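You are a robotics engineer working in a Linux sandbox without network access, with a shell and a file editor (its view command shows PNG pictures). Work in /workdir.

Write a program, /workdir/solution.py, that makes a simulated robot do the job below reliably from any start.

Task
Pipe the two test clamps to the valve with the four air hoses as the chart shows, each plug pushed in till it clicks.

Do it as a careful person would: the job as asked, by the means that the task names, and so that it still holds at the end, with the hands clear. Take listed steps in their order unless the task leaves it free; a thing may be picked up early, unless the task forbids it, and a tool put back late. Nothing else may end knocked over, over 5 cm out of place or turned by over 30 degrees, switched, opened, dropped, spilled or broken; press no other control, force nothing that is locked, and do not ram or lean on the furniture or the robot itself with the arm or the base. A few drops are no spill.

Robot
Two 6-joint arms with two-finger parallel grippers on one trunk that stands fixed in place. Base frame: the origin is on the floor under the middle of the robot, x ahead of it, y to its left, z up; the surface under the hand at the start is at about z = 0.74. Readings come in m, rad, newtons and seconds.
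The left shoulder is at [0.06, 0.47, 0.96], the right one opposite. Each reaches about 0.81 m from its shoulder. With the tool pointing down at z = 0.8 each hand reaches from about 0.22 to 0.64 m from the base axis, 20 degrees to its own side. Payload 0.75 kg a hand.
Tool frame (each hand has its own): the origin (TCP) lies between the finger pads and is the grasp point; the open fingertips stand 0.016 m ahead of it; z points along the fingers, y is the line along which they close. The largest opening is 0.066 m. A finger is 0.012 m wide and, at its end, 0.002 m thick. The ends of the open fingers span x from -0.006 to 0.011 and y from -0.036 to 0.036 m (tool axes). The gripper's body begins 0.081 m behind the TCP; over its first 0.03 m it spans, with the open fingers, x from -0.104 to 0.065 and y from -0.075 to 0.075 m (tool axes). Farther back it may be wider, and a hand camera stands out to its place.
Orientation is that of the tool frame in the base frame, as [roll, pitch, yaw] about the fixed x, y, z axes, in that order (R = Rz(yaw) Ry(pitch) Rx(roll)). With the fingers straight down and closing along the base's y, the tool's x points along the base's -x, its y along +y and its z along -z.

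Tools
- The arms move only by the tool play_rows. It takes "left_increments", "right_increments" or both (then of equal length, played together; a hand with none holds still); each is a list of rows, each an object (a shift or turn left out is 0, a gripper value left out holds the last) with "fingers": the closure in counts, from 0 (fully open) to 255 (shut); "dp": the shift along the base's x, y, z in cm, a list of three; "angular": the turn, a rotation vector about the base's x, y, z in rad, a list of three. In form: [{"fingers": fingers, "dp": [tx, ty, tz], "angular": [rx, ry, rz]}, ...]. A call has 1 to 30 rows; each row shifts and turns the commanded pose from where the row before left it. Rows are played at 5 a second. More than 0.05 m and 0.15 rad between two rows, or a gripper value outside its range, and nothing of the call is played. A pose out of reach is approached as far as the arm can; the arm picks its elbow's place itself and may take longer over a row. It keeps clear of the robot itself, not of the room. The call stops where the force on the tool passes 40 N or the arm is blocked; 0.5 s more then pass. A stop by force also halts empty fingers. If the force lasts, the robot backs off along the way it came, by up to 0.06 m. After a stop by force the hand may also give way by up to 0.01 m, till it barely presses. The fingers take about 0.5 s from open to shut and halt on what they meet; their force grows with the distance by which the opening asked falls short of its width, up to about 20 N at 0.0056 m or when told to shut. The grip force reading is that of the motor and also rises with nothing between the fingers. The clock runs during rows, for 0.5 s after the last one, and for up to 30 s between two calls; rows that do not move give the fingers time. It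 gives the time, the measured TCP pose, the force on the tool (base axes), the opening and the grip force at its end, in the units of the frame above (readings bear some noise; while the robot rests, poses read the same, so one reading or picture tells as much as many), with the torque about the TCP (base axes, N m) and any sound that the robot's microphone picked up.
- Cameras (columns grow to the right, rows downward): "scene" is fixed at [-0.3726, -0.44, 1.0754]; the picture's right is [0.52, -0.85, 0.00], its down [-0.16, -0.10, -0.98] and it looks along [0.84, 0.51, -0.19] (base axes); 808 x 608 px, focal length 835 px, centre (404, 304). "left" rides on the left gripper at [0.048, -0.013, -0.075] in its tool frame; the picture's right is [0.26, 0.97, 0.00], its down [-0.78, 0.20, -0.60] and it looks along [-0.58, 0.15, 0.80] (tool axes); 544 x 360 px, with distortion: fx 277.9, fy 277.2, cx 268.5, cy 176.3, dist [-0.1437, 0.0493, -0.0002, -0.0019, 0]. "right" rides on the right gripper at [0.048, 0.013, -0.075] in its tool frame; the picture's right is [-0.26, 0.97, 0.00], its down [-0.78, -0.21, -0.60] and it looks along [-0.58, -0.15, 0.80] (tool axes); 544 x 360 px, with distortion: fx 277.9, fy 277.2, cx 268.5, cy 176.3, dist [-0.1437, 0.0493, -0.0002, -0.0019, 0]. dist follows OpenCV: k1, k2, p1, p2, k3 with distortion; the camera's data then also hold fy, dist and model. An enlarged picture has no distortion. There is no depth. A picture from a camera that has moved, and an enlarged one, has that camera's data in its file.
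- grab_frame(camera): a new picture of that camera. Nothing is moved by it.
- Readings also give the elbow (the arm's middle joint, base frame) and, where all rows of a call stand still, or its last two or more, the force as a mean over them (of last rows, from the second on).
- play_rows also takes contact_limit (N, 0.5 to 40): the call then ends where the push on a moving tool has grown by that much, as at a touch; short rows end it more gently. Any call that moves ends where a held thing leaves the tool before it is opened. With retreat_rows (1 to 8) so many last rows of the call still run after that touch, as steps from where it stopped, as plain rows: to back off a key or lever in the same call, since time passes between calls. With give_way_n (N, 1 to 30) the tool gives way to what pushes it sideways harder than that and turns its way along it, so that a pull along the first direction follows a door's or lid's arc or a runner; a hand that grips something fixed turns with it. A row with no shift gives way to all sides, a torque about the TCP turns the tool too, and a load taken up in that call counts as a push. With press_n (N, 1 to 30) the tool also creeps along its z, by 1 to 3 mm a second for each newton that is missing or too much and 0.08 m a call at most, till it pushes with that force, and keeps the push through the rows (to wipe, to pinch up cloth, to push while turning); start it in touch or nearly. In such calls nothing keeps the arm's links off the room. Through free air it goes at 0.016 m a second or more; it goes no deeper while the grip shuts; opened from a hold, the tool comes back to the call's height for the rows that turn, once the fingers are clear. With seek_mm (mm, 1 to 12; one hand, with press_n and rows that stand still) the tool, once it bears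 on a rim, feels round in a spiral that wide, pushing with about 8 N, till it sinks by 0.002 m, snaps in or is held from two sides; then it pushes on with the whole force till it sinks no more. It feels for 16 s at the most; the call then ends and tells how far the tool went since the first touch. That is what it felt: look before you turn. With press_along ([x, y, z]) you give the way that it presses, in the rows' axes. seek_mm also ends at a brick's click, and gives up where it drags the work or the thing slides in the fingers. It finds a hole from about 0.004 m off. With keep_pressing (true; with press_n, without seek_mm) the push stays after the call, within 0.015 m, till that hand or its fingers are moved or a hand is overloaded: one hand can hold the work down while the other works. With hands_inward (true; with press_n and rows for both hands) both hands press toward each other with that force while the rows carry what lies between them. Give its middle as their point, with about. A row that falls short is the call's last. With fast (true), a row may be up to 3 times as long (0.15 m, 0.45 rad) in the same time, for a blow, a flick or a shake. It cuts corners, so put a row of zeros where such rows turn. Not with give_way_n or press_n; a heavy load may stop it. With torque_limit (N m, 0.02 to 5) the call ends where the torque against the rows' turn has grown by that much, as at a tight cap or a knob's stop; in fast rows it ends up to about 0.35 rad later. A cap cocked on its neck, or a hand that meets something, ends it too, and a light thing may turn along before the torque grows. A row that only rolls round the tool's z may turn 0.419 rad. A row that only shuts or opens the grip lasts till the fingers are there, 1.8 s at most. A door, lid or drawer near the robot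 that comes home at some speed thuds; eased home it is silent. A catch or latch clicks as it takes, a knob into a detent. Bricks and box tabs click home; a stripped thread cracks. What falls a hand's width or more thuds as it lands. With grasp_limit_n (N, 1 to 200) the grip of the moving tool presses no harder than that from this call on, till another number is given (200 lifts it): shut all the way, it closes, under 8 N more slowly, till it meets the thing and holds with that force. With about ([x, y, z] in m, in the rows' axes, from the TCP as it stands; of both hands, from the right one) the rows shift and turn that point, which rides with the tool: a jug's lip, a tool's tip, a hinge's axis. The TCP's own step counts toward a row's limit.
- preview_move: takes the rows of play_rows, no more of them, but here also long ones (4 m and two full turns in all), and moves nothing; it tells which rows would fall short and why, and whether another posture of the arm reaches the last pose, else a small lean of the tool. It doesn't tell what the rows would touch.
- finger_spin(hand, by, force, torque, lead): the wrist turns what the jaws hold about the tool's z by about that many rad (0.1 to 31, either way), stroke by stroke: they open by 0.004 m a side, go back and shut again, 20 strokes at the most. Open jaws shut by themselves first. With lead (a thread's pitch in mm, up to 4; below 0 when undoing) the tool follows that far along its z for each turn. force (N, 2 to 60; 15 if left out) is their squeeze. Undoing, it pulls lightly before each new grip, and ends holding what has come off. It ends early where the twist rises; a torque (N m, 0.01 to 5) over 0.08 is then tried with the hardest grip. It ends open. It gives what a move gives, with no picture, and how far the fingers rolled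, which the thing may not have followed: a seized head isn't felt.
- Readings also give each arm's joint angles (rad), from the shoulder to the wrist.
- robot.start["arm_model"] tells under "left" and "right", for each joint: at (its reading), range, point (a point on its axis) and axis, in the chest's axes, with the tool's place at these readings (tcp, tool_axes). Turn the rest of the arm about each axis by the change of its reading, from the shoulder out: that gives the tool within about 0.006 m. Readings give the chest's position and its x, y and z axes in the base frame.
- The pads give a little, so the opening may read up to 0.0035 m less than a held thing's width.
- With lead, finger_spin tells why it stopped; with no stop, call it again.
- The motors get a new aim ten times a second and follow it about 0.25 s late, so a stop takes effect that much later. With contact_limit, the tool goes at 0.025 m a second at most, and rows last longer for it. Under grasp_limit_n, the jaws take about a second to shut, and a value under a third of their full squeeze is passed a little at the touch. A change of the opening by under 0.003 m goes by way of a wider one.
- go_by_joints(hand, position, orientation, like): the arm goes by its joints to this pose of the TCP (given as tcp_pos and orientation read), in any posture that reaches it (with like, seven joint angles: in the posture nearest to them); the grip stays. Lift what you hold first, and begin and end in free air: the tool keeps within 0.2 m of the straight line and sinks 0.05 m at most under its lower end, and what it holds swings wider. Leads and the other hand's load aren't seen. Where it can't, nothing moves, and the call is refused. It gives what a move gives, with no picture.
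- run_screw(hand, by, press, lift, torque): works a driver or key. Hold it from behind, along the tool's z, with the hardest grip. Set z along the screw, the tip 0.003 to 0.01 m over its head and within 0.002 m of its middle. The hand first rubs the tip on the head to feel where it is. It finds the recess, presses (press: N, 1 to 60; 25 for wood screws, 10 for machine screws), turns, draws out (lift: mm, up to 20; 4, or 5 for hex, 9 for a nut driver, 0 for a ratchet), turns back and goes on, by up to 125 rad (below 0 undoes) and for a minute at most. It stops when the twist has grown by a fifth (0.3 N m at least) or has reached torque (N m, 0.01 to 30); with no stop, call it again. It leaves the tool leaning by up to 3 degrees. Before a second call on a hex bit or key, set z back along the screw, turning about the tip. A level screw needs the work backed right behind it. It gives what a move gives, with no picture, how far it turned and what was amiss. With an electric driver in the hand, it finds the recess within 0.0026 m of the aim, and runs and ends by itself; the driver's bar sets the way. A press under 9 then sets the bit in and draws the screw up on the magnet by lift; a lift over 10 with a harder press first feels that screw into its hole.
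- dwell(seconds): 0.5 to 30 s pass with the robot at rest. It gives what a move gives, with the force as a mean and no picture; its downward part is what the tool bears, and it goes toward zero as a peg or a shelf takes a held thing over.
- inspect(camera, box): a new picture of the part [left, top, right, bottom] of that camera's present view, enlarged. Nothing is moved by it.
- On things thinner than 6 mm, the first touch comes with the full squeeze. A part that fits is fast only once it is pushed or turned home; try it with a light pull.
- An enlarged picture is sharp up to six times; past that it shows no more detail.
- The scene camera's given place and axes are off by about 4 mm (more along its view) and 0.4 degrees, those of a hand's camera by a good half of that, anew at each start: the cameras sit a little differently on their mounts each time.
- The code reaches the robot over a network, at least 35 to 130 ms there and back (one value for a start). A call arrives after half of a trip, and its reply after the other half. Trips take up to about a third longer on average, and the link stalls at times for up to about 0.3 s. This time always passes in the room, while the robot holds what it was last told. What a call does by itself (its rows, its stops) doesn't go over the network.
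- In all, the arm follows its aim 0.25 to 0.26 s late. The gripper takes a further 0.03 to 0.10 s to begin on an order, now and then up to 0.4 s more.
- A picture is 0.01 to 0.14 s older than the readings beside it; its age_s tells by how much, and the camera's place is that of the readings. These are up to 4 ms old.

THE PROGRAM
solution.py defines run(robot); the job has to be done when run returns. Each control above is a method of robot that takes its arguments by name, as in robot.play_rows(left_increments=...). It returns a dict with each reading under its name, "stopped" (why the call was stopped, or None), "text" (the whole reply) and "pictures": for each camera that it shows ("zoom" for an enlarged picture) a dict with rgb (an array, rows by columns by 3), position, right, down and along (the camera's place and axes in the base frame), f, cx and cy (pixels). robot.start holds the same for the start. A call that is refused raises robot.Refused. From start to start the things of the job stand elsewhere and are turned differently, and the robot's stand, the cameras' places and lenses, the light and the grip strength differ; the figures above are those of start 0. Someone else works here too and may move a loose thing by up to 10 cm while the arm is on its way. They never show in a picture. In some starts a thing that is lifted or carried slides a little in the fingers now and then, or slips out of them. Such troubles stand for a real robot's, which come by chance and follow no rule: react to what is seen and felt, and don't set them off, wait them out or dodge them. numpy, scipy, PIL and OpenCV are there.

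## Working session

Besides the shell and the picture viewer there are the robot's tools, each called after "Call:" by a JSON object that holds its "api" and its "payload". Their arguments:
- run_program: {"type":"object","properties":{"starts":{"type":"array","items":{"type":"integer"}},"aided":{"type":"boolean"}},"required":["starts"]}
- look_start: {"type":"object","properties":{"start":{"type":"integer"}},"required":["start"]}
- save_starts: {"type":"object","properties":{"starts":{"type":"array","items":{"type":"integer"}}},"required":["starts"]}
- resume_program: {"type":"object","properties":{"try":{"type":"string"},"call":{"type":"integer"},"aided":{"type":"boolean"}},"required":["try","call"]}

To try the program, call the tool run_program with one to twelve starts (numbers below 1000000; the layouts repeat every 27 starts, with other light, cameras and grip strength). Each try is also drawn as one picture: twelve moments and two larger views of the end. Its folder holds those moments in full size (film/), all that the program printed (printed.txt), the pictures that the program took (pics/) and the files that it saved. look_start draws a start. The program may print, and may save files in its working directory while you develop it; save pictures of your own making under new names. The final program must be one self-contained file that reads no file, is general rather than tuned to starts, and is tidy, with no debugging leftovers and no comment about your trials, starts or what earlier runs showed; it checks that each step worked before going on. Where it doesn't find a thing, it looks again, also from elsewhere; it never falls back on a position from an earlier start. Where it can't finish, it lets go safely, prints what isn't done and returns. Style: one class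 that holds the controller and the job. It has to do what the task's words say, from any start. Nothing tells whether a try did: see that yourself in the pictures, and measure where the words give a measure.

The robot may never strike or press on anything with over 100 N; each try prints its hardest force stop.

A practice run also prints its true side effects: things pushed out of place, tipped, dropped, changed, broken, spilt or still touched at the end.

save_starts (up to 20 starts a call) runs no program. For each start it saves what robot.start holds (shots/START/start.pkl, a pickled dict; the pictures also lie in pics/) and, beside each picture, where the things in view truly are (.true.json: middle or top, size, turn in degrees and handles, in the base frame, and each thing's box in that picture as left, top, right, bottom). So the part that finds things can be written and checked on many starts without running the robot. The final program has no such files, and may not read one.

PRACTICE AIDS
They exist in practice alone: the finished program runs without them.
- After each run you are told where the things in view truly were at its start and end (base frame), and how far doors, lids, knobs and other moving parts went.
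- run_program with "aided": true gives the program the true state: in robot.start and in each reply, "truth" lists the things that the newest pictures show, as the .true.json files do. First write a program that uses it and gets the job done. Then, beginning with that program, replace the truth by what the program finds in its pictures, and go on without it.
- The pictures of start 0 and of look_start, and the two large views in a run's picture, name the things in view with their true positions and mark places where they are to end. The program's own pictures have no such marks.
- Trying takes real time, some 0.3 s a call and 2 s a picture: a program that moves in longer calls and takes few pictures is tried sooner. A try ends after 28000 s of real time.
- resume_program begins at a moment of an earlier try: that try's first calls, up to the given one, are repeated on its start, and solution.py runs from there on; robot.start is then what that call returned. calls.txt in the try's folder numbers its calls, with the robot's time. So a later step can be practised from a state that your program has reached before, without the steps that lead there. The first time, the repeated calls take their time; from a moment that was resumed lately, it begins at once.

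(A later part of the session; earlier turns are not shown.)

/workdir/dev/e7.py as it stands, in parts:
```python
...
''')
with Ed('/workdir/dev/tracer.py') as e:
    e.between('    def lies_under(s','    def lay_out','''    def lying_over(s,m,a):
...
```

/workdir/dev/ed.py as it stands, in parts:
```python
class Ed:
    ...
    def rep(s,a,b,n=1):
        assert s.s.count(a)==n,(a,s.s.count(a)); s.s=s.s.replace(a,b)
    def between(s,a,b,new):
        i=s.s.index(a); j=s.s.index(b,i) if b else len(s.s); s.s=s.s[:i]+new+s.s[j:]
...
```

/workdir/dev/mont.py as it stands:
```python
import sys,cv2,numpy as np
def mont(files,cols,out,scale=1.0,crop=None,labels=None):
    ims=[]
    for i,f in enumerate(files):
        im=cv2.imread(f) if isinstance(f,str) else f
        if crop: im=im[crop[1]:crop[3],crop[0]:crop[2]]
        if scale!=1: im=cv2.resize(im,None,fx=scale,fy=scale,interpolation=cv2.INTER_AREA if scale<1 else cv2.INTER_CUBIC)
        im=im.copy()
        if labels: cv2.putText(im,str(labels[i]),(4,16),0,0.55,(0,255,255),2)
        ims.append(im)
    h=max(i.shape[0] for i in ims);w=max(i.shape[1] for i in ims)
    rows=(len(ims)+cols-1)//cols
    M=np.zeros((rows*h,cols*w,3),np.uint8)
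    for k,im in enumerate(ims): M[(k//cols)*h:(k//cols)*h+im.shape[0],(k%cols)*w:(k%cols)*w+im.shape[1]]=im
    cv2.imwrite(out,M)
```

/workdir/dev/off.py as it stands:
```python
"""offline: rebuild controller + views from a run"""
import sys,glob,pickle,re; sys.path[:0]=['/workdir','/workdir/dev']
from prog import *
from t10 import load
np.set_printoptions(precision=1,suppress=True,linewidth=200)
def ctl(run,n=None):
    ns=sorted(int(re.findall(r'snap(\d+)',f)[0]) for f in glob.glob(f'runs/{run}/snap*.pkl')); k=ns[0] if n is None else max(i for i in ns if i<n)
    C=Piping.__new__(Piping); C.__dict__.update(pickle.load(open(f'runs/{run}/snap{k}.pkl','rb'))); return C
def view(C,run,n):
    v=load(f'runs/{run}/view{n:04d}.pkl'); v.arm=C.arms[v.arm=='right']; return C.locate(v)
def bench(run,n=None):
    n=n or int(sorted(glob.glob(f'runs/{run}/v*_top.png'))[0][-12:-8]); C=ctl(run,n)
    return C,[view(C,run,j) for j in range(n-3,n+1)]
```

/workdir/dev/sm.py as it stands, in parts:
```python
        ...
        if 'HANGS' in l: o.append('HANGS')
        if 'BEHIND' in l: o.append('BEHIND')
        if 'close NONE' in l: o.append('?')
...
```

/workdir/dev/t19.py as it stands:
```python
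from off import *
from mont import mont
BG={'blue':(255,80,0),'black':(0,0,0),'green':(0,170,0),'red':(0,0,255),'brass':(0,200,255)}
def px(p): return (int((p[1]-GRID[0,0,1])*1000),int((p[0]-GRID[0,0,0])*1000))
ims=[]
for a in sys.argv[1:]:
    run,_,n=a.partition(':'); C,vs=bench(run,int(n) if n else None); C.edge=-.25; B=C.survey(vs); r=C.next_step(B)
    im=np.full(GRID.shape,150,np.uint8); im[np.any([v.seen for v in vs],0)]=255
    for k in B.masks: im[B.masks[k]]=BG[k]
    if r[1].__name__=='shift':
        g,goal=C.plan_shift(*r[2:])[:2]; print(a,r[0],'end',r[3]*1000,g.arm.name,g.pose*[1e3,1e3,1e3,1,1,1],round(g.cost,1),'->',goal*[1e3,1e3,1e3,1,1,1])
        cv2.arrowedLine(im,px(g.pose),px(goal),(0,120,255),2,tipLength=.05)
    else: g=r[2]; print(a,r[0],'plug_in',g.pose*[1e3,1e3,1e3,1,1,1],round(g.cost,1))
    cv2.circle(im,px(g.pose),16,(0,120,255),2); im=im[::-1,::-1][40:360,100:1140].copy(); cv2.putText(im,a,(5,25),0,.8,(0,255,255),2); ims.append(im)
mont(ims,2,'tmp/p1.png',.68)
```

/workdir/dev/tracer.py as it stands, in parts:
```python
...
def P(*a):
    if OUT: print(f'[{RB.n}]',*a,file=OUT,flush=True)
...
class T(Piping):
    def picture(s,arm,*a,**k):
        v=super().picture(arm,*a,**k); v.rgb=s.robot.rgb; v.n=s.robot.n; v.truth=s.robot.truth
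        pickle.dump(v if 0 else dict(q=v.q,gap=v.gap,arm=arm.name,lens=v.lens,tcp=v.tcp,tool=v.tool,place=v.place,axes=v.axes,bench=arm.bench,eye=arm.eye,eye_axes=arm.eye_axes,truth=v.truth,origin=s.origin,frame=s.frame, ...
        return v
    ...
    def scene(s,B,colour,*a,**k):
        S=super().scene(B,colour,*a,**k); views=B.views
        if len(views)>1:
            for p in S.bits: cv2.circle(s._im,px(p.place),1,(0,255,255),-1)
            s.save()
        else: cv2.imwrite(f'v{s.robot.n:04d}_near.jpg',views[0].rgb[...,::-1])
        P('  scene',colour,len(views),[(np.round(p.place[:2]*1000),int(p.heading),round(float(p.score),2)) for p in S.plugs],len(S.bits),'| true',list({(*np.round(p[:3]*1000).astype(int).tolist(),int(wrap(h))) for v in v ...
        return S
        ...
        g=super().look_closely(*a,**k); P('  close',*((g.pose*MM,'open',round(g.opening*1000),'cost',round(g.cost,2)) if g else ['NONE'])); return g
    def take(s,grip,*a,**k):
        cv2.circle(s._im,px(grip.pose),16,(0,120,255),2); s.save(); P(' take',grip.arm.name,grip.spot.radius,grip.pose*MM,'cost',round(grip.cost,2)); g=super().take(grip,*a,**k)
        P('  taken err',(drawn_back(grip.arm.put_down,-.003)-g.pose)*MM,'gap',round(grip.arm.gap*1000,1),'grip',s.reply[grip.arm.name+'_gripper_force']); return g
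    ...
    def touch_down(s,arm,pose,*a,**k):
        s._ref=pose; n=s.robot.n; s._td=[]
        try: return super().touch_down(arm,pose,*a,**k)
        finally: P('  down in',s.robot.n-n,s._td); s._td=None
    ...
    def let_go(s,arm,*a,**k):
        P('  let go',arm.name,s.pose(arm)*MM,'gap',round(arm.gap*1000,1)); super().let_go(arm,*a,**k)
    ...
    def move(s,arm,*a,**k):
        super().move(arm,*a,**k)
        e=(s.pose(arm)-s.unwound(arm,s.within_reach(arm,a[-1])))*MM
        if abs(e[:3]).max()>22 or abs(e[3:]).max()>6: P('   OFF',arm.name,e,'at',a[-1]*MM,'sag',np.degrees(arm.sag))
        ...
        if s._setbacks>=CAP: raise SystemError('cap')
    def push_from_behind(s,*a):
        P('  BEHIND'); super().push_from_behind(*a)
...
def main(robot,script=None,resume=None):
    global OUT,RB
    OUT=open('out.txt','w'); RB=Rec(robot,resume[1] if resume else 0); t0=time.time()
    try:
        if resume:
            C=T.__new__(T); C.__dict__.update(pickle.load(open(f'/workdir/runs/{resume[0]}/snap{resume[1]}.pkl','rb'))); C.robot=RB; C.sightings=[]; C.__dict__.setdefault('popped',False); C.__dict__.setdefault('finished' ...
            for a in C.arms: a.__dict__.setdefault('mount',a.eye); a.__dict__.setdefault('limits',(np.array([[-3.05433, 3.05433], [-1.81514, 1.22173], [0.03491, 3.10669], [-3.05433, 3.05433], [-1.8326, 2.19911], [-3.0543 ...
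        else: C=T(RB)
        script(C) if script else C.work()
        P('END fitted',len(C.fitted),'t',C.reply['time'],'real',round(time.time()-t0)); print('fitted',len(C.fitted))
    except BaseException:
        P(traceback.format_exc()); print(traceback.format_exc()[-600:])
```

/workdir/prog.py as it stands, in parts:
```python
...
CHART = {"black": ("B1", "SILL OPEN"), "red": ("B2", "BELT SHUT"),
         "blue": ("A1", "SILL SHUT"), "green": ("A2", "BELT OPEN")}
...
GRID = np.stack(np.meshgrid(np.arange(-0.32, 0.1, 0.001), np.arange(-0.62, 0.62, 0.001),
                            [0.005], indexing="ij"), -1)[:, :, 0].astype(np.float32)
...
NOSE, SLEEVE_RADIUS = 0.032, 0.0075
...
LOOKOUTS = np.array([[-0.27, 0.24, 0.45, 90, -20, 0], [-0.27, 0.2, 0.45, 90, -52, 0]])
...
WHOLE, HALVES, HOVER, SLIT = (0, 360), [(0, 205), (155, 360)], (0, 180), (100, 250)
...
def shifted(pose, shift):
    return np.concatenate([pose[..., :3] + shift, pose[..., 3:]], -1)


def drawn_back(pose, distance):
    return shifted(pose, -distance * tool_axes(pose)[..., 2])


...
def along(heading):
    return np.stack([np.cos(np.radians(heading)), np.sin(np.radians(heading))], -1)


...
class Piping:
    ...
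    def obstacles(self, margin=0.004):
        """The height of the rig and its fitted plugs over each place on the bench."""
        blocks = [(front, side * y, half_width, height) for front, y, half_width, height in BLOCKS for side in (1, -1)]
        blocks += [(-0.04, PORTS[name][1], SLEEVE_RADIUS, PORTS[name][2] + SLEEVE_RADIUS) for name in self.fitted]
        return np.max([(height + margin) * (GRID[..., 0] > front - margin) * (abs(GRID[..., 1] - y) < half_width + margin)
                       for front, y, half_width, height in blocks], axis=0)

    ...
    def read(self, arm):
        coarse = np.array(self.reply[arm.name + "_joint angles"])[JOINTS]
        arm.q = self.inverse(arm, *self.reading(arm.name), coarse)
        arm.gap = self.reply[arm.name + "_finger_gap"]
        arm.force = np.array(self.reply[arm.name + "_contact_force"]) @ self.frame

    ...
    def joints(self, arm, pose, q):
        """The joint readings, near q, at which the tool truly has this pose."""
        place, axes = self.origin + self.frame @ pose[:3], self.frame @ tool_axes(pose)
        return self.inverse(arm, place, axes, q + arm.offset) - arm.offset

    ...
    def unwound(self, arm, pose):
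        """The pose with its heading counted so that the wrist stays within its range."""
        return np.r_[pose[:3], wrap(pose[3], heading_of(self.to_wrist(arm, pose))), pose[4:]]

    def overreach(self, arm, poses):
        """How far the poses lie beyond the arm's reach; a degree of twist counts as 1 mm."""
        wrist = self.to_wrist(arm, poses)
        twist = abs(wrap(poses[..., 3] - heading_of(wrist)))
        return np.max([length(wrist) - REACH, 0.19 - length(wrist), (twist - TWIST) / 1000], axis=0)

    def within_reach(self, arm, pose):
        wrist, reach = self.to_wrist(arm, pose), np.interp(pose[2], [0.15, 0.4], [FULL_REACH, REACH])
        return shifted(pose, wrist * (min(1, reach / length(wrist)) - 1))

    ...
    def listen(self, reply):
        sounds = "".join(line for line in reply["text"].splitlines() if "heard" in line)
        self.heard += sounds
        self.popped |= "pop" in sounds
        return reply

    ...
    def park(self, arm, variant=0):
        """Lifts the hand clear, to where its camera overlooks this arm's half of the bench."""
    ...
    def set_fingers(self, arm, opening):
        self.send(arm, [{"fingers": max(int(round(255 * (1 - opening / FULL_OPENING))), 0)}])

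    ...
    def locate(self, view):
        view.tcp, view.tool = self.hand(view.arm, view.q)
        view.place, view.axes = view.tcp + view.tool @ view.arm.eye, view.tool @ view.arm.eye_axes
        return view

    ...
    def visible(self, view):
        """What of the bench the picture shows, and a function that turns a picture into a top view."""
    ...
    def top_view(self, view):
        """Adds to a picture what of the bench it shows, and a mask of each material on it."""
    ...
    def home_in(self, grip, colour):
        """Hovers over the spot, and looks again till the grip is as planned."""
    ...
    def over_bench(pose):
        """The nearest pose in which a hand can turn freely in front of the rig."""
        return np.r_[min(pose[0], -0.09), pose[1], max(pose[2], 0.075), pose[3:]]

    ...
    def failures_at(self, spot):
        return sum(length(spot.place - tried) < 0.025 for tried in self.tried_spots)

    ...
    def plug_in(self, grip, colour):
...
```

View /workdir/tmp/p1.png

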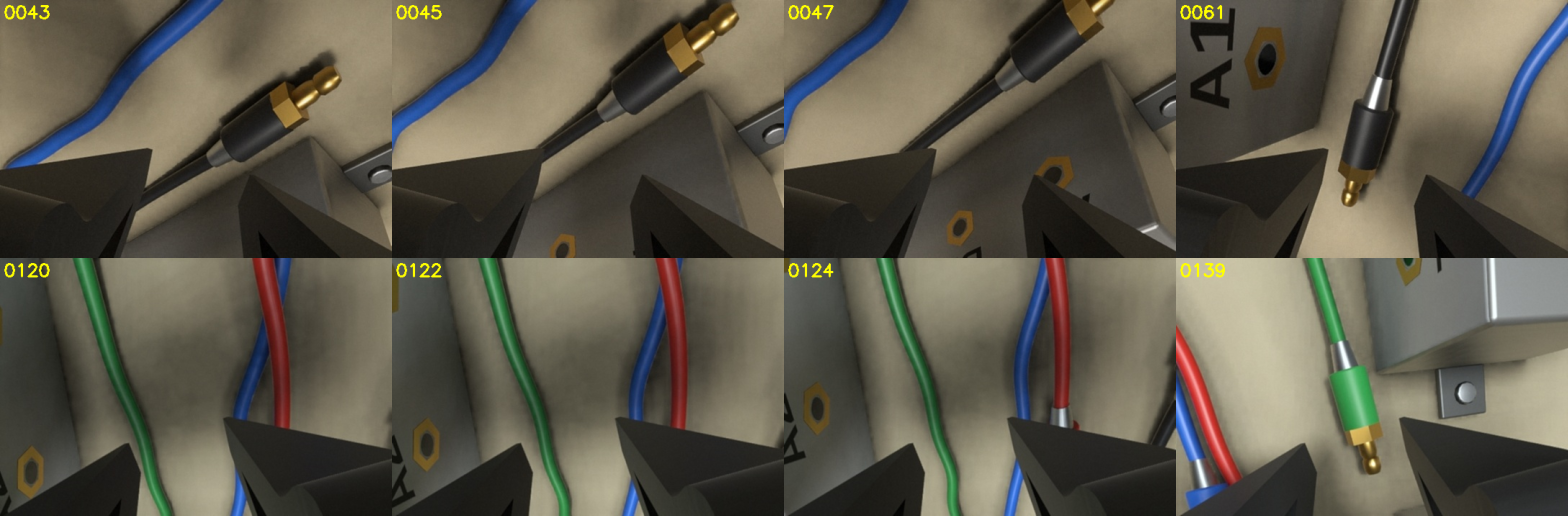

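```bash
cd /workdir/dev; cat > e59.py <<'E'
from ed import Ed
with Ed() as e:
    e.rep("for x, z in ((0.065, -0.07),", "for x, z in ((0.075, -0.07),")
    e.rep("LOOKOUTS = np.array([[-0.27, 0.24, 0.45, 90, -20, 0], [-0.27, 0.2, 0.45, 90, -52, 0]])",
          "LOOKOUTS = np.array([[-0.26, 0.27, 0.45, 90, -32, 0], [-0.26, 0.04, 0.45, 90, -42, 0]])")
    e.between("    def take(self, grip, colour):", "    @staticmethod\n    def over_bench", '''    def grasp(self, grip, colour):
        """Comes down over the spot till the fingertips touch the bench, and shuts the fingers."""
        arm = grip.arm
        self.tried_spots.append(grip.spot.place)
        grip = self.home_in(grip, colour)
        self.set_fingers(arm, grip.opening)
        self.touch_down(arm, grip.pose, bool(grip.spot.place[2] < 0.01))
        self.set_fingers(arm, 0)
        self.check_hold(arm, grip.spot.radius)
        arm.put_down = drawn_back(self.pose(arm), 0.003)
        self.tried_spots.pop()
        return grip

    def take(self, grip, colour):
        """Grasps a spot and lifts it, a plug first backwards from under what covers its nose."""
        arm, spot = grip.arm, self.grasp(grip, colour).spot
        clear = shifted(self.pose(arm), np.r_[-spot.covered * along(spot.heading), 0])
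        self.move(arm, shifted(clear, [0, 0, 0.008]), shifted(clear, [0, 0, 0.04]))
        self.check_hold(arm, spot.radius)

    @staticmethod
    def check_hold(arm, radius):
        least = 0.0115 if radius == SLEEVE_RADIUS else 0.0005
        if not least < arm.gap < 2 * radius + 0.001:
            raise RuntimeError(f"the {arm.name} fingers do not hold what they should")

    def pin(self, scene, arm, *poses):
        """Has the other hand hold back a hose that lies over this one, well clear of these poses."""
        limit = min(pose[1] * arm.side for pose in poses) - 0.22
        grips = [(grip.cost + 2 * self.failures_at(grip.spot) + 8 * grip.pose[1] * arm.side, grip, upper.colour)
                 for upper in scene.covers for grip in self.grips(arm.other, upper, upper.plugs + upper.bits, False)
                 if grip.pose[1] * arm.side < limit]
        if grips:
            self.grasp(*min(grips, key=lambda option: option[0])[1:])

    def unpin(self, arm):
        if arm.other.put_down is not None:
            self.let_go(arm.other)
            self.park(arm.other)

''')
    e.rep('''        self.sightings = []
''','''        self.arms[1].other, self.arms[0].other = self.arms
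        self.sightings = []
''')
    e.rep('''        arm = self.take(planned, scene.colour).arm
''','''        arm = planned.arm
        self.pin(scene, arm, planned.pose, goal)
        self.take(planned, scene.colour)
''')
    e.rep('''        self.move(arm, goal, pace=0.018)
''','''        self.move(arm, goal, pace=0.018)
        self.unpin(arm)
''')
    e.rep('''        self.listen(self.robot.dwell(seconds=3))
''','''        self.unpin(arm)
        self.listen(self.robot.dwell(seconds=3))
''')
    e.between('''        other, views = self.arms[arm.side > 0], []''','''        return any(self.top_view(view)''','''        views = []
        for pose in LOOKOUTS:
            self.move(arm.other, pose * arm.other.mirror, pace=0.035)
            views += [self.picture(arm.other, rows) for rows in HALVES]
''')
    e.between('''    def plug_in(self, grip, colour):''','''            self.move(arm, self.over_bench(self.pose(arm))''','''    def plug_in(self, grip, scene):
        arm, colour = grip.arm, scene.colour
        name = next(name for name in CHART[colour] if name not in self.fitted)
        self.pin(scene, arm, grip.pose)
        self.take(grip, colour)
        if scene.anchors:
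''')
    e.rep("self.plug_in, grip, scene.colour))","self.plug_in, grip, scene))")
    e.rep('''            rank += 8 * sum(other.colour in scene.upper for other in scenes)
''','''            scene.covers = [other for other in scenes if other.colour in scene.upper and not scene.anchors]
            rank += 8 * len(scene.covers)
''')
    e.rep("if arm.put_down is not None and arm.gap > 0.002:","if arm.put_down is not None and arm.gap > 0.0005:")
E
python3 e59.py; cat ed.py; python3 - <<'E'
s=open('tracer.py').read()
s=s.replace("def take(s,grip,*a,**k):","def grasp(s,grip,*a,**k):").replace("g=super().take(grip,*a,**k)","g=super().grasp(grip,*a,**k)")
s=s.replace("    def push_from_behind(s,*a):","    def pin(s,scene,arm,*a):\n        super().pin(scene,arm,*a)\n        if scene.covers: P('  PINNED' if arm.other.put_down is not None else '  NOPIN',[c.colour for c in scene.covers])\n    def push_from_behind(s,*a):")
s=s.replace("            for a in C.arms: a.__dict__","            C.arms[1].other,C.arms[0].other=C.arms\n            for a in C.arms: a.__dict__")
open('tracer.py','w').write(s)
s=open('sm.py').read()
s=s.replace("        if 'BEHIND' in l","        if 'PINNED' in l or 'NOPIN' in l: o.append(l.split()[1])\n        if 'BEHIND' in l")
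open('sm.py','w').write(s)
s=open('off.py').read()
s=s.replace("'rb'))); return C","'rb'))); C.arms[1].other,C.arms[0].other=C.arms; return C")
open('off.py','w').write(s)
E
cd ..; cat > dev/t27.py <<'E'
from off import *
for run in ('061_start93','061_start105','061_start107','061_start106'):
    C=ctl(run); C.heights=C.obstacles()
    for arm in C.arms:
        v0=view(C,run,38); out=[]
        for pose in LOOKOUTS:
            p=pose*arm.mirror; q=C.joints(arm,C.unwound(arm,C.within_reach(arm,p)),arm.q)
            for rows in HALVES:
                k=360/(rows[1]-rows[0]); half=(rows[1]-rows[0])*272//360
                lens=np.array([[277*k,0,272],[0,277*k,(176-rows[0])*k],[0,0,1]])
                v=C.locate(SimpleNamespace(arm=arm,q=q,gap=.066,lens=lens,light=np.zeros((360,544))))
                seen,_=C.visible(v); m=seen[(GRID[:,0,0]>C.edge+.003)&(GRID[:,0,0]<C.edge+.03)].mean(0)>.7; ys=GRID[0,m,1]
                out.append((int(ys.min()*1000),int(ys.max()*1000),int(m.sum())) if m.any() else None)
            out.append(round(float(C.overreach(arm,p)),3)); out.append(bool(((q>arm.limits[0])&(q<arm.limits[1])).all()))
        print(run,arm.name,out)
E
python3 dev/t27.py
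```

```text
class Ed:
    def __init__(s,f='/workdir/prog.py'): s.f=f; s.s=open(f).read()
    def rep(s,a,b,n=1):
        assert s.s.count(a)==n,(a,s.s.count(a)); s.s=s.s.replace(a,b)
    def between(s,a,b,new):
        i=s.s.index(a); j=s.s.index(b,i) if b else len(s.s); s.s=s.s[:i]+new+s.s[j:]
    def __enter__(s): return s
    def __exit__(s,t,*a):
        if t is None: open(s.f,'w').write(s.s)
061_start93 left [(-3, 378, 381), (285, 619, 335), -0.048, True, (-348, 69, 416), (-23, 346, 370), -0.001, True]
061_start93 right [(-380, 6, 387), (-620, -286, 335), -0.012, True, (-71, 351, 423), (-351, 22, 374), 0.007, True]
061_start105 left [(-7, 378, 386), (283, 619, 337), -0.057, True, (-352, 68, 421), (-25, 347, 373), -0.017, True]
061_start105 right [(-378, 4, 380), (-620, -284, 337), -0.029, True, (-69, 350, 416), (-346, 24, 371), -0.006, True]
061_start107 left [(-5, 380, 386), (286, 619, 334), -0.028, True, (-351, 70, 422), (-23, 350, 374), -0.003, True]
061_start107 right [(-377, 5, 383), (-620, -284, 337), -0.048, True, (-68, 350, 419), (-344, 25, 370), -0.009, True]
061_start106 left [(-2, 378, 374), (285, 619, 335), -0.011, True, (-347, 69, 410), (-23, 345, 369), 0.008, True]
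061_start106 right [(-379, 5, 385), (-620, -285, 336), -0.041, True, (-70, 350, 421), (-349, 23, 373), 0.0, True]
```

```bash
cd /workdir; sed -i 's/\[-0.26, 0.04, 0.45, 90, -42, 0\]/[-0.26, 0.04, 0.44, 90, -50, 0]/' prog.py; python3 dev/t27.py; python3 dev/t19.py 061_start107:351 061_start93:100 061_start103:38
```

```text
061_start93 left [(-3, 378, 381), (285, 619, 335), -0.048, True, (-448, 8, 456), (-86, 263, 350), -0.003, True]
061_start93 right [(-380, 6, 387), (-620, -286, 335), -0.012, True, (-10, 440, 451), (-267, 85, 353), 0.006, True]
061_start105 left [(-7, 378, 386), (283, 619, 337), -0.057, True, (-444, 7, 452), (-87, 264, 352), -0.019, True]
061_start105 right [(-378, 4, 380), (-620, -284, 337), -0.029, True, (-8, 447, 452), (-263, 86, 350), -0.008, True]
061_start107 left [(-5, 380, 386), (286, 619, 334), -0.028, True, (-441, 9, 451), (-85, 266, 352), -0.005, True]
061_start107 right [(-377, 5, 383), (-620, -284, 337), -0.048, True, (-6, 448, 455), (-261, 87, 349), -0.011, True]
061_start106 left [(-2, 378, 374), (285, 619, 335), -0.011, True, (-451, 8, 452), (-85, 262, 348), 0.007, True]
061_start106 right [(-379, 5, 385), (-620, -285, 336), -0.041, True, (-9, 444, 454), (-266, 85, 352), -0.002, True]
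061_start107:351 black plug_in [-122.1  205.8   17.    88.    25.     0. ] 0.0
061_start93:100 black plug_in [-107.6  150.3   17.   104.    25.     0. ] 2.5
061_start103:38 green end [-183.3 -203.5    3.3] right [-179.2 -171.7   17.2   87.     0.    10. ] 1.4 -> [ -80.  -370.    21.2   90.     0.     0. ]
```

Call:
{"api": "run_program", "payload": {"starts": [134,161,188,215,120,147,174,201,126,153,130,157], "aided": true}}

```text
start 134: the program ran to its end; ended at 1337 s after 1002 calls; force stops 1, the hardest at 40 N; side effects: none; picture: runs/062_start134/film.png
truly, at the start (base frame, m): blue air hose middle [0.417, 0.08, 0.749]; blue hose plug middle [0.454, 0.315, 0.747], turned -7.0 degrees; blue hose plug middle [0.362, -0.148, 0.749], turned 151.0 degrees; black air hose middle [0.428, -0.096, 0.747]; black hose plug middle [0.316, 0.108, 0.748], turned 46.0 degrees; black hose plug middle [0.466, -0.326, 0.747], turned 175.0 degrees; green air hose middle [0.408, -0.005, 0.748]; green hose plug middle [0.404, 0.232, 0.747], turned -176.0 degrees; green hose plug middle [0.419, -0.242, 0.747], turned 11.0 degrees; red air hose middle [0.29, -0.03, 0.743]; red hose plug middle [0.294, 0.208, 0.747], turned 1.0 degrees; red hose plug middle [0.298, -0.268, 0.747], turned -180.0 degrees
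truly, at the end (base frame, m): blue air hose middle [0.352, 0.126, 0.766]; blue hose plug middle [0.471, 0.035, 0.78], turned 89.0 degrees; blue hose plug middle [0.471, 0.215, 0.78], turned 91.0 degrees; black air hose middle [0.35, 0.071, 0.76]; black hose plug middle [0.471, 0.155, 0.78], turned -90.0 degrees; black hose plug middle [0.47, -0.015, 0.78], turned -91.0 degrees; green air hose middle [0.354, -0.179, 0.77]; green hose plug middle [0.471, -0.295, 0.78], turned -91.0 degrees; green hose plug middle [0.471, -0.065, 0.78], turned -89.0 degrees; red air hose middle [0.347, -0.176, 0.761]; red hose plug middle [0.471, -0.115, 0.78], turned -91.0 degrees; red hose plug middle [0.471, -0.236, 0.78], turned -88.0 degrees
Setback: the black plug does not click into B1.
Setback: the left arm was stopped: stopped in row 3 (left hand): the force on the tool passed its limit at 40 N (the readings are from after the stop); the commanded pose is now the measured one.
All eight plugs have clicked in.
fitted 8

start 161: the program ran to its end; ended at 1316 s after 924 calls; force stops 0; side effects: none; picture: runs/062_start161/film.png
truly, at the start (base frame, m): blue air hose middle [0.417, 0.08, 0.749]; blue hose plug middle [0.454, 0.315, 0.747], turned -7.0 degrees; blue hose plug middle [0.362, -0.148, 0.749], turned 151.0 degrees; black air hose middle [0.428, -0.096, 0.747]; black hose plug middle [0.316, 0.108, 0.748], turned 46.0 degrees; black hose plug middle [0.466, -0.326, 0.747], turned 175.0 degrees; green air hose middle [0.408, -0.005, 0.748]; green hose plug middle [0.404, 0.232, 0.747], turned -176.0 degrees; green hose plug middle [0.419, -0.242, 0.747], turned 11.0 degrees; red air hose middle [0.29, -0.03, 0.743]; red hose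 plug middle [0.294, 0.208, 0.747], turned 1.0 degrees; red hose plug middle [0.298, -0.268, 0.747], turned -180.0 degrees
truly, at the end (base frame, m): blue air hose middle [0.351, 0.126, 0.759]; blue hose plug middle [0.471, 0.035, 0.779], turned -90.0 degrees; blue hose plug middle [0.471, 0.215, 0.78], turned -91.0 degrees; black air hose middle [0.349, 0.07, 0.763]; black hose plug middle [0.471, 0.155, 0.78], turned -90.0 degrees; black hose plug middle [0.471, -0.015, 0.78], turned -90.0 degrees; green air hose middle [0.357, -0.176, 0.769]; green hose plug middle [0.471, -0.295, 0.78], turned 90.0 degrees; green hose plug middle [0.471, -0.065, 0.78], turned 91.0 degrees; red air hose middle [0.348, -0.174, 0.76]; red hose plug middle [0.471, -0.236, 0.78], turned -88.0 degrees; red hose plug middle [0.471, -0.115, 0.78], turned -91.0 degrees
Setback: no hold on the blue hose where it was seen.
Setback: the black plug has shifted in the fingers.
All eight plugs have clicked in.
fitted 8

start 188: the program ran to its end; ended at 1057 s after 780 calls; force stops 0; side effects: none; picture: runs/062_start188/film.png
truly, at the start (base frame, m): blue air hose middle [0.417, 0.08, 0.749]; blue hose plug middle [0.454, 0.315, 0.747], turned -7.0 degrees; blue hose plug middle [0.362, -0.148, 0.749], turned 151.0 degrees; black air hose middle [0.428, -0.096, 0.747]; black hose plug middle [0.316, 0.108, 0.748], turned 46.0 degrees; black hose plug middle [0.466, -0.326, 0.747], turned 175.0 degrees; green air hose middle [0.408, -0.005, 0.748]; green hose plug middle [0.404, 0.232, 0.747], turned -176.0 degrees; green hose plug middle [0.419, -0.242, 0.747], turned 11.0 degrees; red air hose middle [0.29, -0.03, 0.743]; red hose plug middle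 [0.294, 0.208, 0.747], turned 1.0 degrees; red hose plug middle [0.298, -0.268, 0.747], turned -180.0 degrees
truly, at the end (base frame, m): blue air hose middle [0.351, 0.125, 0.761]; blue hose plug middle [0.471, 0.035, 0.78], turned -91.0 degrees; blue hose plug middle [0.471, 0.215, 0.78], turned -90.0 degrees; black air hose middle [0.35, 0.07, 0.759]; black hose plug middle [0.471, -0.015, 0.78], turned -90.0 degrees; black hose plug middle [0.471, 0.155, 0.779], turned -91.0 degrees; green air hose middle [0.356, -0.177, 0.77]; green hose plug middle [0.471, -0.295, 0.78], turned 90.0 degrees; green hose plug middle [0.471, -0.065, 0.78], turned 90.0 degrees; red air hose middle [0.347, -0.174, 0.76]; red hose plug middle [0.471, -0.115, 0.78], turned -91.0 degrees; red hose plug middle [0.471, -0.235, 0.78], turned -89.0 degrees
All eight plugs have clicked in.
fitted 8

start 215: the program ran to its end; ended at 1102 s after 789 calls; force stops 0; side effects: none; picture: runs/062_start215/film.png
truly, at the start (base frame, m): blue air hose middle [0.417, 0.08, 0.749]; blue hose plug middle [0.454, 0.315, 0.747], turned -7.0 degrees; blue hose plug middle [0.362, -0.148, 0.749], turned 151.0 degrees; black air hose middle [0.428, -0.096, 0.747]; black hose plug middle [0.316, 0.108, 0.748], turned 46.0 degrees; black hose plug middle [0.467, -0.326, 0.747], turned 176.0 degrees; green air hose middle [0.408, -0.005, 0.748]; green hose plug middle [0.404, 0.233, 0.747], turned -176.0 degrees; green hose plug middle [0.419, -0.241, 0.747], turned 11.0 degrees; red air hose middle [0.29, -0.03, 0.743]; red hose plug middle [0.293, 0.208, 0.747], turned 1.0 degrees; red hose plug middle [0.298, -0.268, 0.747], turned -180.0 degrees
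truly, at the end (base frame, m): blue air hose middle [0.351, 0.125, 0.762]; blue hose plug middle [0.471, 0.035, 0.78], turned -90.0 degrees; blue hose plug middle [0.471, 0.215, 0.78], turned -90.0 degrees; black air hose middle [0.35, 0.07, 0.76]; black hose plug middle [0.471, -0.015, 0.78], turned -90.0 degrees; black hose plug middle [0.47, 0.155, 0.78], turned -91.0 degrees; green air hose middle [0.357, -0.178, 0.769]; green hose plug middle [0.471, -0.295, 0.78], turned 89.0 degrees; green hose plug middle [0.471, -0.065, 0.78], turned 92.0 degrees; red air hose middle [0.347, -0.173, 0.761]; red hose plug middle [0.471, -0.114, 0.78], turned -92.0 degrees; red hose plug middle [0.471, -0.235, 0.78], turned -87.0 degrees
All eight plugs have clicked in.
fitted 8

start 120: the program ran to its end; ended at 1258 s after 856 calls; force stops 0; side effects: none; picture: runs/062_start120/film.png
truly, at the start (base frame, m): blue air hose middle [0.386, -0.027, 0.745]; blue hose plug middle [0.391, 0.211, 0.747], turned 4.0 degrees; blue hose plug middle [0.359, -0.264, 0.747], turned 168.0 degrees; black air hose middle [0.39, -0.146, 0.746]; black hose plug middle [0.353, 0.084, 0.748], turned 25.0 degrees; black hose plug middle [0.359, -0.379, 0.748], turned 163.0 degrees; green air hose middle [0.397, 0.012, 0.747]; green hose plug middle [0.347, 0.24, 0.747], turned -160.0 degrees; green hose plug middle [0.381, -0.222, 0.748], turned -10.0 degrees; red air hose middle [0.23, 0.048, 0.743]; red hose plug middle [0.246, 0.285, 0.747], turned -2.0 degrees; red hose plug middle [0.225, -0.19, 0.747], turned 177.0 degrees
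truly, at the end (base frame, m): blue air hose middle [0.3, 0.223, 0.762]; blue hose plug middle [0.421, 0.135, 0.78], turned -90.0 degrees; blue hose plug middle [0.421, 0.315, 0.779], turned -90.0 degrees; black air hose middle [0.3, 0.171, 0.763]; black hose plug middle [0.421, 0.255, 0.779], turned 90.0 degrees; black hose plug middle [0.421, 0.085, 0.78], turned 89.0 degrees; green air hose middle [0.306, -0.082, 0.769]; green hose plug middle [0.421, -0.195, 0.78], turned 90.0 degrees; green hose plug middle [0.42, 0.035, 0.78], turned 91.0 degrees; red air hose middle [0.297, -0.073, 0.761]; red hose plug middle [0.421, -0.015, 0.78], turned -90.0 degrees; red hose plug middle [0.421, -0.135, 0.78], turned -89.0 degrees
Setback: no hold on the blue hose where it was seen.
Setback: the black plug has shifted in the fingers.
All eight plugs have clicked in.
fitted 8

start 147: the program ran to its end; ended at 965 s after 706 calls; force stops 0; side effects: none; picture: runs/062_start147/film.png
truly, at the start (base frame, m): blue air hose middle [0.386, -0.027, 0.745]; blue hose plug middle [0.391, 0.211, 0.747], turned 4.0 degrees; blue hose plug middle [0.359, -0.264, 0.747], turned 168.0 degrees; black air hose middle [0.39, -0.146, 0.746]; black hose plug middle [0.353, 0.084, 0.748], turned 25.0 degrees; black hose plug middle [0.359, -0.379, 0.748], turned 163.0 degrees; green air hose middle [0.397, 0.012, 0.747]; green hose plug middle [0.347, 0.24, 0.747], turned -160.0 degrees; green hose plug middle [0.381, -0.222, 0.748], turned -10.0 degrees; red air hose middle [0.23, 0.048, 0.743]; red hose plug middle [0.246, 0.285, 0.747], turned -2.0 degrees; red hose plug middle [0.225, -0.19, 0.747], turned 177.0 degrees
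truly, at the end (base frame, m): blue air hose middle [0.301, 0.224, 0.761]; blue hose plug middle [0.421, 0.135, 0.78], turned -89.0 degrees; blue hose plug middle [0.421, 0.315, 0.78], turned -90.0 degrees; black air hose middle [0.3, 0.169, 0.763]; black hose plug middle [0.421, 0.085, 0.78], turned -90.0 degrees; black hose plug middle [0.421, 0.255, 0.78], turned -90.0 degrees; green air hose middle [0.306, -0.081, 0.769]; green hose plug middle [0.421, -0.195, 0.78], turned 89.0 degrees; green hose plug middle [0.421, 0.035, 0.78], turned 91.0 degrees; red air hose middle [0.298, -0.072, 0.76]; red hose plug middle [0.421, -0.135, 0.78], turned -89.0 degrees; red hose plug middle [0.421, -0.015, 0.78], turned -91.0 degrees
All eight plugs have clicked in.
fitted 8

start 174: the program ran to its end; ended at 1082 s after 817 calls; force stops 0; side effects: none; picture: runs/062_start174/film.png
truly, at the start (base frame, m): blue air hose middle [0.386, -0.027, 0.745]; blue hose plug middle [0.391, 0.211, 0.747], turned 4.0 degrees; blue hose plug middle [0.359, -0.264, 0.747], turned 168.0 degrees; black air hose middle [0.39, -0.146, 0.746]; black hose plug middle [0.353, 0.084, 0.748], turned 25.0 degrees; black hose plug middle [0.359, -0.379, 0.748], turned 163.0 degrees; green air hose middle [0.397, 0.012, 0.747]; green hose plug middle [0.347, 0.24, 0.747], turned -160.0 degrees; green hose plug middle [0.381, -0.222, 0.748], turned -10.0 degrees; red air hose middle [0.23, 0.048, 0.743]; red hose plug middle [0.246, 0.285, 0.747], turned -2.0 degrees; red hose plug middle [0.225, -0.19, 0.747], turned 177.0 degrees
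truly, at the end (base frame, m): blue air hose middle [0.3, 0.225, 0.764]; blue hose plug middle [0.421, 0.135, 0.78], turned -90.0 degrees; blue hose plug middle [0.421, 0.315, 0.78], turned -90.0 degrees; black air hose middle [0.301, 0.173, 0.76]; black hose plug middle [0.421, 0.085, 0.78], turned -90.0 degrees; black hose plug middle [0.421, 0.255, 0.78], turned -91.0 degrees; green air hose middle [0.307, -0.08, 0.768]; green hose plug middle [0.421, -0.195, 0.78], turned 89.0 degrees; green hose plug middle [0.421, 0.035, 0.78], turned 90.0 degrees; red air hose middle [0.298, -0.07, 0.76]; red hose plug middle [0.421, -0.135, 0.78], turned -89.0 degrees; red hose plug middle [0.421, -0.015, 0.78], turned -90.0 degrees
Setback: no hold on the blue hose where it was seen.
All eight plugs have clicked in.
fitted 8

start 201: the program ran to its end; ended at 972 s after 751 calls; force stops 0; side effects: none; picture: runs/062_start201/film.png
truly, at the start (base frame, m): blue air hose middle [0.386, -0.027, 0.745]; blue hose plug middle [0.391, 0.211, 0.747], turned 4.0 degrees; blue hose plug middle [0.359, -0.264, 0.747], turned 168.0 degrees; black air hose middle [0.39, -0.146, 0.746]; black hose plug middle [0.353, 0.084, 0.748], turned 25.0 degrees; black hose plug middle [0.359, -0.379, 0.748], turned 163.0 degrees; green air hose middle [0.397, 0.012, 0.747]; green hose plug middle [0.347, 0.24, 0.747], turned -160.0 degrees; green hose plug middle [0.381, -0.222, 0.748], turned -10.0 degrees; red air hose middle [0.23, 0.048, 0.743]; red hose plug middle [0.246, 0.285, 0.747], turned -2.0 degrees; red hose plug middle [0.225, -0.19, 0.747], turned 177.0 degrees
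truly, at the end (base frame, m): blue air hose middle [0.301, 0.224, 0.76]; blue hose plug middle [0.421, 0.135, 0.78], turned -90.0 degrees; blue hose plug middle [0.421, 0.315, 0.78], turned -90.0 degrees; black air hose middle [0.3, 0.17, 0.762]; black hose plug middle [0.421, 0.085, 0.78], turned -90.0 degrees; black hose plug middle [0.421, 0.255, 0.779], turned -91.0 degrees; green air hose middle [0.306, -0.08, 0.769]; green hose plug middle [0.421, -0.195, 0.78], turned 90.0 degrees; green hose plug middle [0.421, 0.035, 0.779], turned 90.0 degrees; red air hose middle [0.297, -0.074, 0.761]; red hose plug middle [0.421, -0.015, 0.78], turned -90.0 degrees; red hose plug middle [0.421, -0.135, 0.78], turned -89.0 degrees
Setback: no hold on the blue hose where it was seen.
Setback: no hold on the blue hose where it was seen.
All eight plugs have clicked in.
fitted 8

start 126: the program ran to its end; ended at 978 s after 761 calls; force stops 0; side effects: none; picture: runs/062_start126/film.png
truly, at the start (base frame, m): blue air hose middle [0.418, 0.108, 0.743]; blue hose plug middle [0.415, 0.346, 0.747], turned 2.0 degrees; blue hose plug middle [0.432, -0.13, 0.747], turned -178.0 degrees; black air hose middle [0.457, -0.072, 0.743]; black hose plug middle [0.449, 0.166, 0.747], turned 6.0 degrees; black hose plug middle [0.47, -0.31, 0.747], turned -179.0 degrees; green air hose middle [0.338, 0.197, 0.748]; green hose plug middle [0.342, 0.435, 0.748], turned 168.0 degrees; green hose plug middle [0.38, -0.033, 0.748], turned 41.0 degrees; red air hose middle [0.354, -0.01, 0.746]; red hose plug middle [0.289, 0.218, 0.748], turned 22.0 degrees; red hose plug middle [0.395, -0.244, 0.748], turned -179.0 degrees
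truly, at the end (base frame, m): blue air hose middle [0.35, 0.226, 0.763]; blue hose plug middle [0.471, 0.135, 0.78], turned -90.0 degrees; blue hose plug middle [0.471, 0.315, 0.78], turned -90.0 degrees; black air hose middle [0.351, 0.171, 0.76]; black hose plug middle [0.471, 0.085, 0.78], turned -89.0 degrees; black hose plug middle [0.471, 0.255, 0.78], turned -90.0 degrees; green air hose middle [0.357, -0.081, 0.763]; green hose plug middle [0.471, 0.035, 0.78], turned 91.0 degrees; green hose plug middle [0.471, -0.195, 0.78], turned 90.0 degrees; red air hose middle [0.347, -0.073, 0.763]; red hose plug middle [0.471, -0.135, 0.78], turned -90.0 degrees; red hose plug middle [0.471, -0.015, 0.78], turned -90.0 degrees
Setback: the left fingers do not hold what they should.
Setback: the green plug does not click into A2.
All eight plugs have clicked in.
fitted 8

start 153: the program ran to its end; ended at 1036 s after 764 calls; force stops 0; side effects: none; picture: runs/062_start153/film.png
truly, at the start (base frame, m): blue air hose middle [0.418, 0.108, 0.743]; blue hose plug middle [0.415, 0.346, 0.747], turned 2.0 degrees; blue hose plug middle [0.432, -0.13, 0.747], turned -178.0 degrees; black air hose middle [0.457, -0.072, 0.743]; black hose plug middle [0.449, 0.166, 0.747], turned 6.0 degrees; black hose plug middle [0.47, -0.31, 0.747], turned -179.0 degrees; green air hose middle [0.338, 0.197, 0.748]; green hose plug middle [0.342, 0.435, 0.748], turned 168.0 degrees; green hose plug middle [0.38, -0.033, 0.748], turned 41.0 degrees; red air hose middle [0.354, -0.01, 0.746]; red hose plug middle [0.289, 0.218, 0.748], turned 22.0 degrees; red hose plug middle [0.395, -0.244, 0.748], turned -179.0 degrees
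truly, at the end (base frame, m): blue air hose middle [0.351, 0.224, 0.762]; blue hose plug middle [0.471, 0.135, 0.78], turned -90.0 degrees; blue hose plug middle [0.471, 0.315, 0.78], turned -90.0 degrees; black air hose middle [0.35, 0.169, 0.759]; black hose plug middle [0.471, 0.085, 0.78], turned -90.0 degrees; black hose plug middle [0.471, 0.255, 0.78], turned -91.0 degrees; green air hose middle [0.356, -0.08, 0.76]; green hose plug middle [0.471, 0.034, 0.78], turned -88.0 degrees; green hose plug middle [0.471, -0.195, 0.78], turned -90.0 degrees; red air hose middle [0.39, -0.584, 0.671]; red hose plug middle [0.376, -0.413, 0.748], turned -84.0 degrees
Setback: the right arm was stopped: stopped in row 1 (right hand): the held thing left the tool; the commanded pose is now the measured one.
Setback: the left arm fell short.
Setback: the left arm fell short.
Setback: the left arm fell short.
Setback: the right arm fell short.
Setback: the right arm was stopped: stopped in row 14 (right hand): the arm was blocked (forearm on something outside); the commanded pose is now the measured one.
Setback: the right arm was stopped: stopped in row 13 (right hand): the arm was blocked (forearm on something outside); the commanded pose is now the measured one.
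Setback: the right arm was stopped: stopped in row 13 (right hand): the arm was blocked; the commanded pose is now the measured one.
Setback: the right arm was stopped: stopped in row 13 (right hand): the arm was blocked; the commanded pose is now the measured one.
Traceback (most recent call last):
  File "/workdir/dev/tracer.py", line 151, in main
    script(C) if script else C.work()
                             ~~~~~~^^
  File "/workdir/prog.py", line 1218, in work
    self.pipe()
    ~~~~~~~~~^^
  File "/workdir/prog.py", line 1212, in pipe
    self.recover()
    ~~~~~~~~~~~~^^
  File "/workdir/dev/tracer.py", line 126, in recover
    if s._setbacks>=CAP: raise SystemError('cap')
                         ^^^^^^^^^^^^^^^^^^^^^^^^
SystemError: cap

start 130: the program ran to its end; ended at 973 s after 712 calls; force stops 0; side effects: none; picture: runs/062_start130/film.png
truly, at the start (base frame, m): blue air hose middle [0.385, 0.158, 0.743]; blue hose plug middle [0.415, 0.394, 0.747], turned -6.0 degrees; blue hose plug middle [0.365, -0.079, 0.747], turned 174.0 degrees; black air hose middle [0.301, -0.026, 0.743]; black hose plug middle [0.305, 0.212, 0.747], turned 1.0 degrees; black hose plug middle [0.309, -0.264, 0.747], turned -180.0 degrees; green air hose middle [0.231, 0.088, 0.743]; green hose plug middle [0.227, 0.325, 0.747], turned -2.0 degrees; green hose plug middle [0.253, -0.149, 0.747], turned 179.0 degrees; red air hose middle [0.208, -0.065, 0.745]; red hose plug middle [0.261, 0.163, 0.748], turned -21.0 degrees; red hose plug middle [0.231, -0.296, 0.747], turned -164.0 degrees
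truly, at the end (base frame, m): blue air hose middle [0.3, 0.223, 0.763]; blue hose plug middle [0.421, 0.135, 0.78], turned -90.0 degrees; blue hose plug middle [0.421, 0.315, 0.78], turned -89.0 degrees; black air hose middle [0.3, 0.17, 0.759]; black hose plug middle [0.421, 0.085, 0.78], turned -90.0 degrees; black hose plug middle [0.42, 0.255, 0.779], turned -91.0 degrees; green air hose middle [0.305, -0.079, 0.766]; green hose plug middle [0.421, -0.195, 0.78], turned -90.0 degrees; green hose plug middle [0.421, 0.035, 0.78], turned -89.0 degrees; red air hose middle [0.298, -0.075, 0.76]; red hose plug middle [0.421, -0.135, 0.78], turned -89.0 degrees; red hose plug middle [0.421, -0.015, 0.78], turned -90.0 degrees
Setback: the red plug has shifted in the fingers.
All eight plugs have clicked in.
fitted 8

start 157: the program ran to its end; ended at 900 s after 649 calls; force stops 0; side effects: none; picture: runs/062_start157/film.png
truly, at the start (base frame, m): blue air hose middle [0.385, 0.158, 0.743]; blue hose plug middle [0.415, 0.394, 0.747], turned -6.0 degrees; blue hose plug middle [0.365, -0.079, 0.747], turned 174.0 degrees; black air hose middle [0.301, -0.026, 0.743]; black hose plug middle [0.305, 0.212, 0.747], turned 0.0 degrees; black hose plug middle [0.309, -0.264, 0.747], turned -180.0 degrees; green air hose middle [0.231, 0.088, 0.743]; green hose plug middle [0.227, 0.325, 0.747], turned -2.0 degrees; green hose plug middle [0.253, -0.149, 0.747], turned 179.0 degrees; red air hose middle [0.208, -0.065, 0.745]; red hose plug middle [0.261, 0.163, 0.748], turned -21.0 degrees; red hose plug middle [0.231, -0.296, 0.747], turned -164.0 degrees
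truly, at the end (base frame, m): blue air hose middle [0.3, 0.226, 0.762]; blue hose plug middle [0.421, 0.135, 0.78], turned -90.0 degrees; blue hose plug middle [0.421, 0.315, 0.78], turned -90.0 degrees; black air hose middle [0.301, 0.174, 0.759]; black hose plug middle [0.421, 0.085, 0.78], turned -90.0 degrees; black hose plug middle [0.421, 0.255, 0.78], turned -91.0 degrees; green air hose middle [0.305, -0.082, 0.77]; green hose plug middle [0.421, 0.035, 0.78], turned -89.0 degrees; green hose plug middle [0.421, -0.195, 0.78], turned -91.0 degrees; red air hose middle [0.298, -0.075, 0.765]; red hose plug middle [0.421, -0.135, 0.78], turned 91.0 degrees; red hose plug middle [0.421, -0.015, 0.78], turned 89.0 degrees
All eight plugs have clicked in.
fitted 8
```

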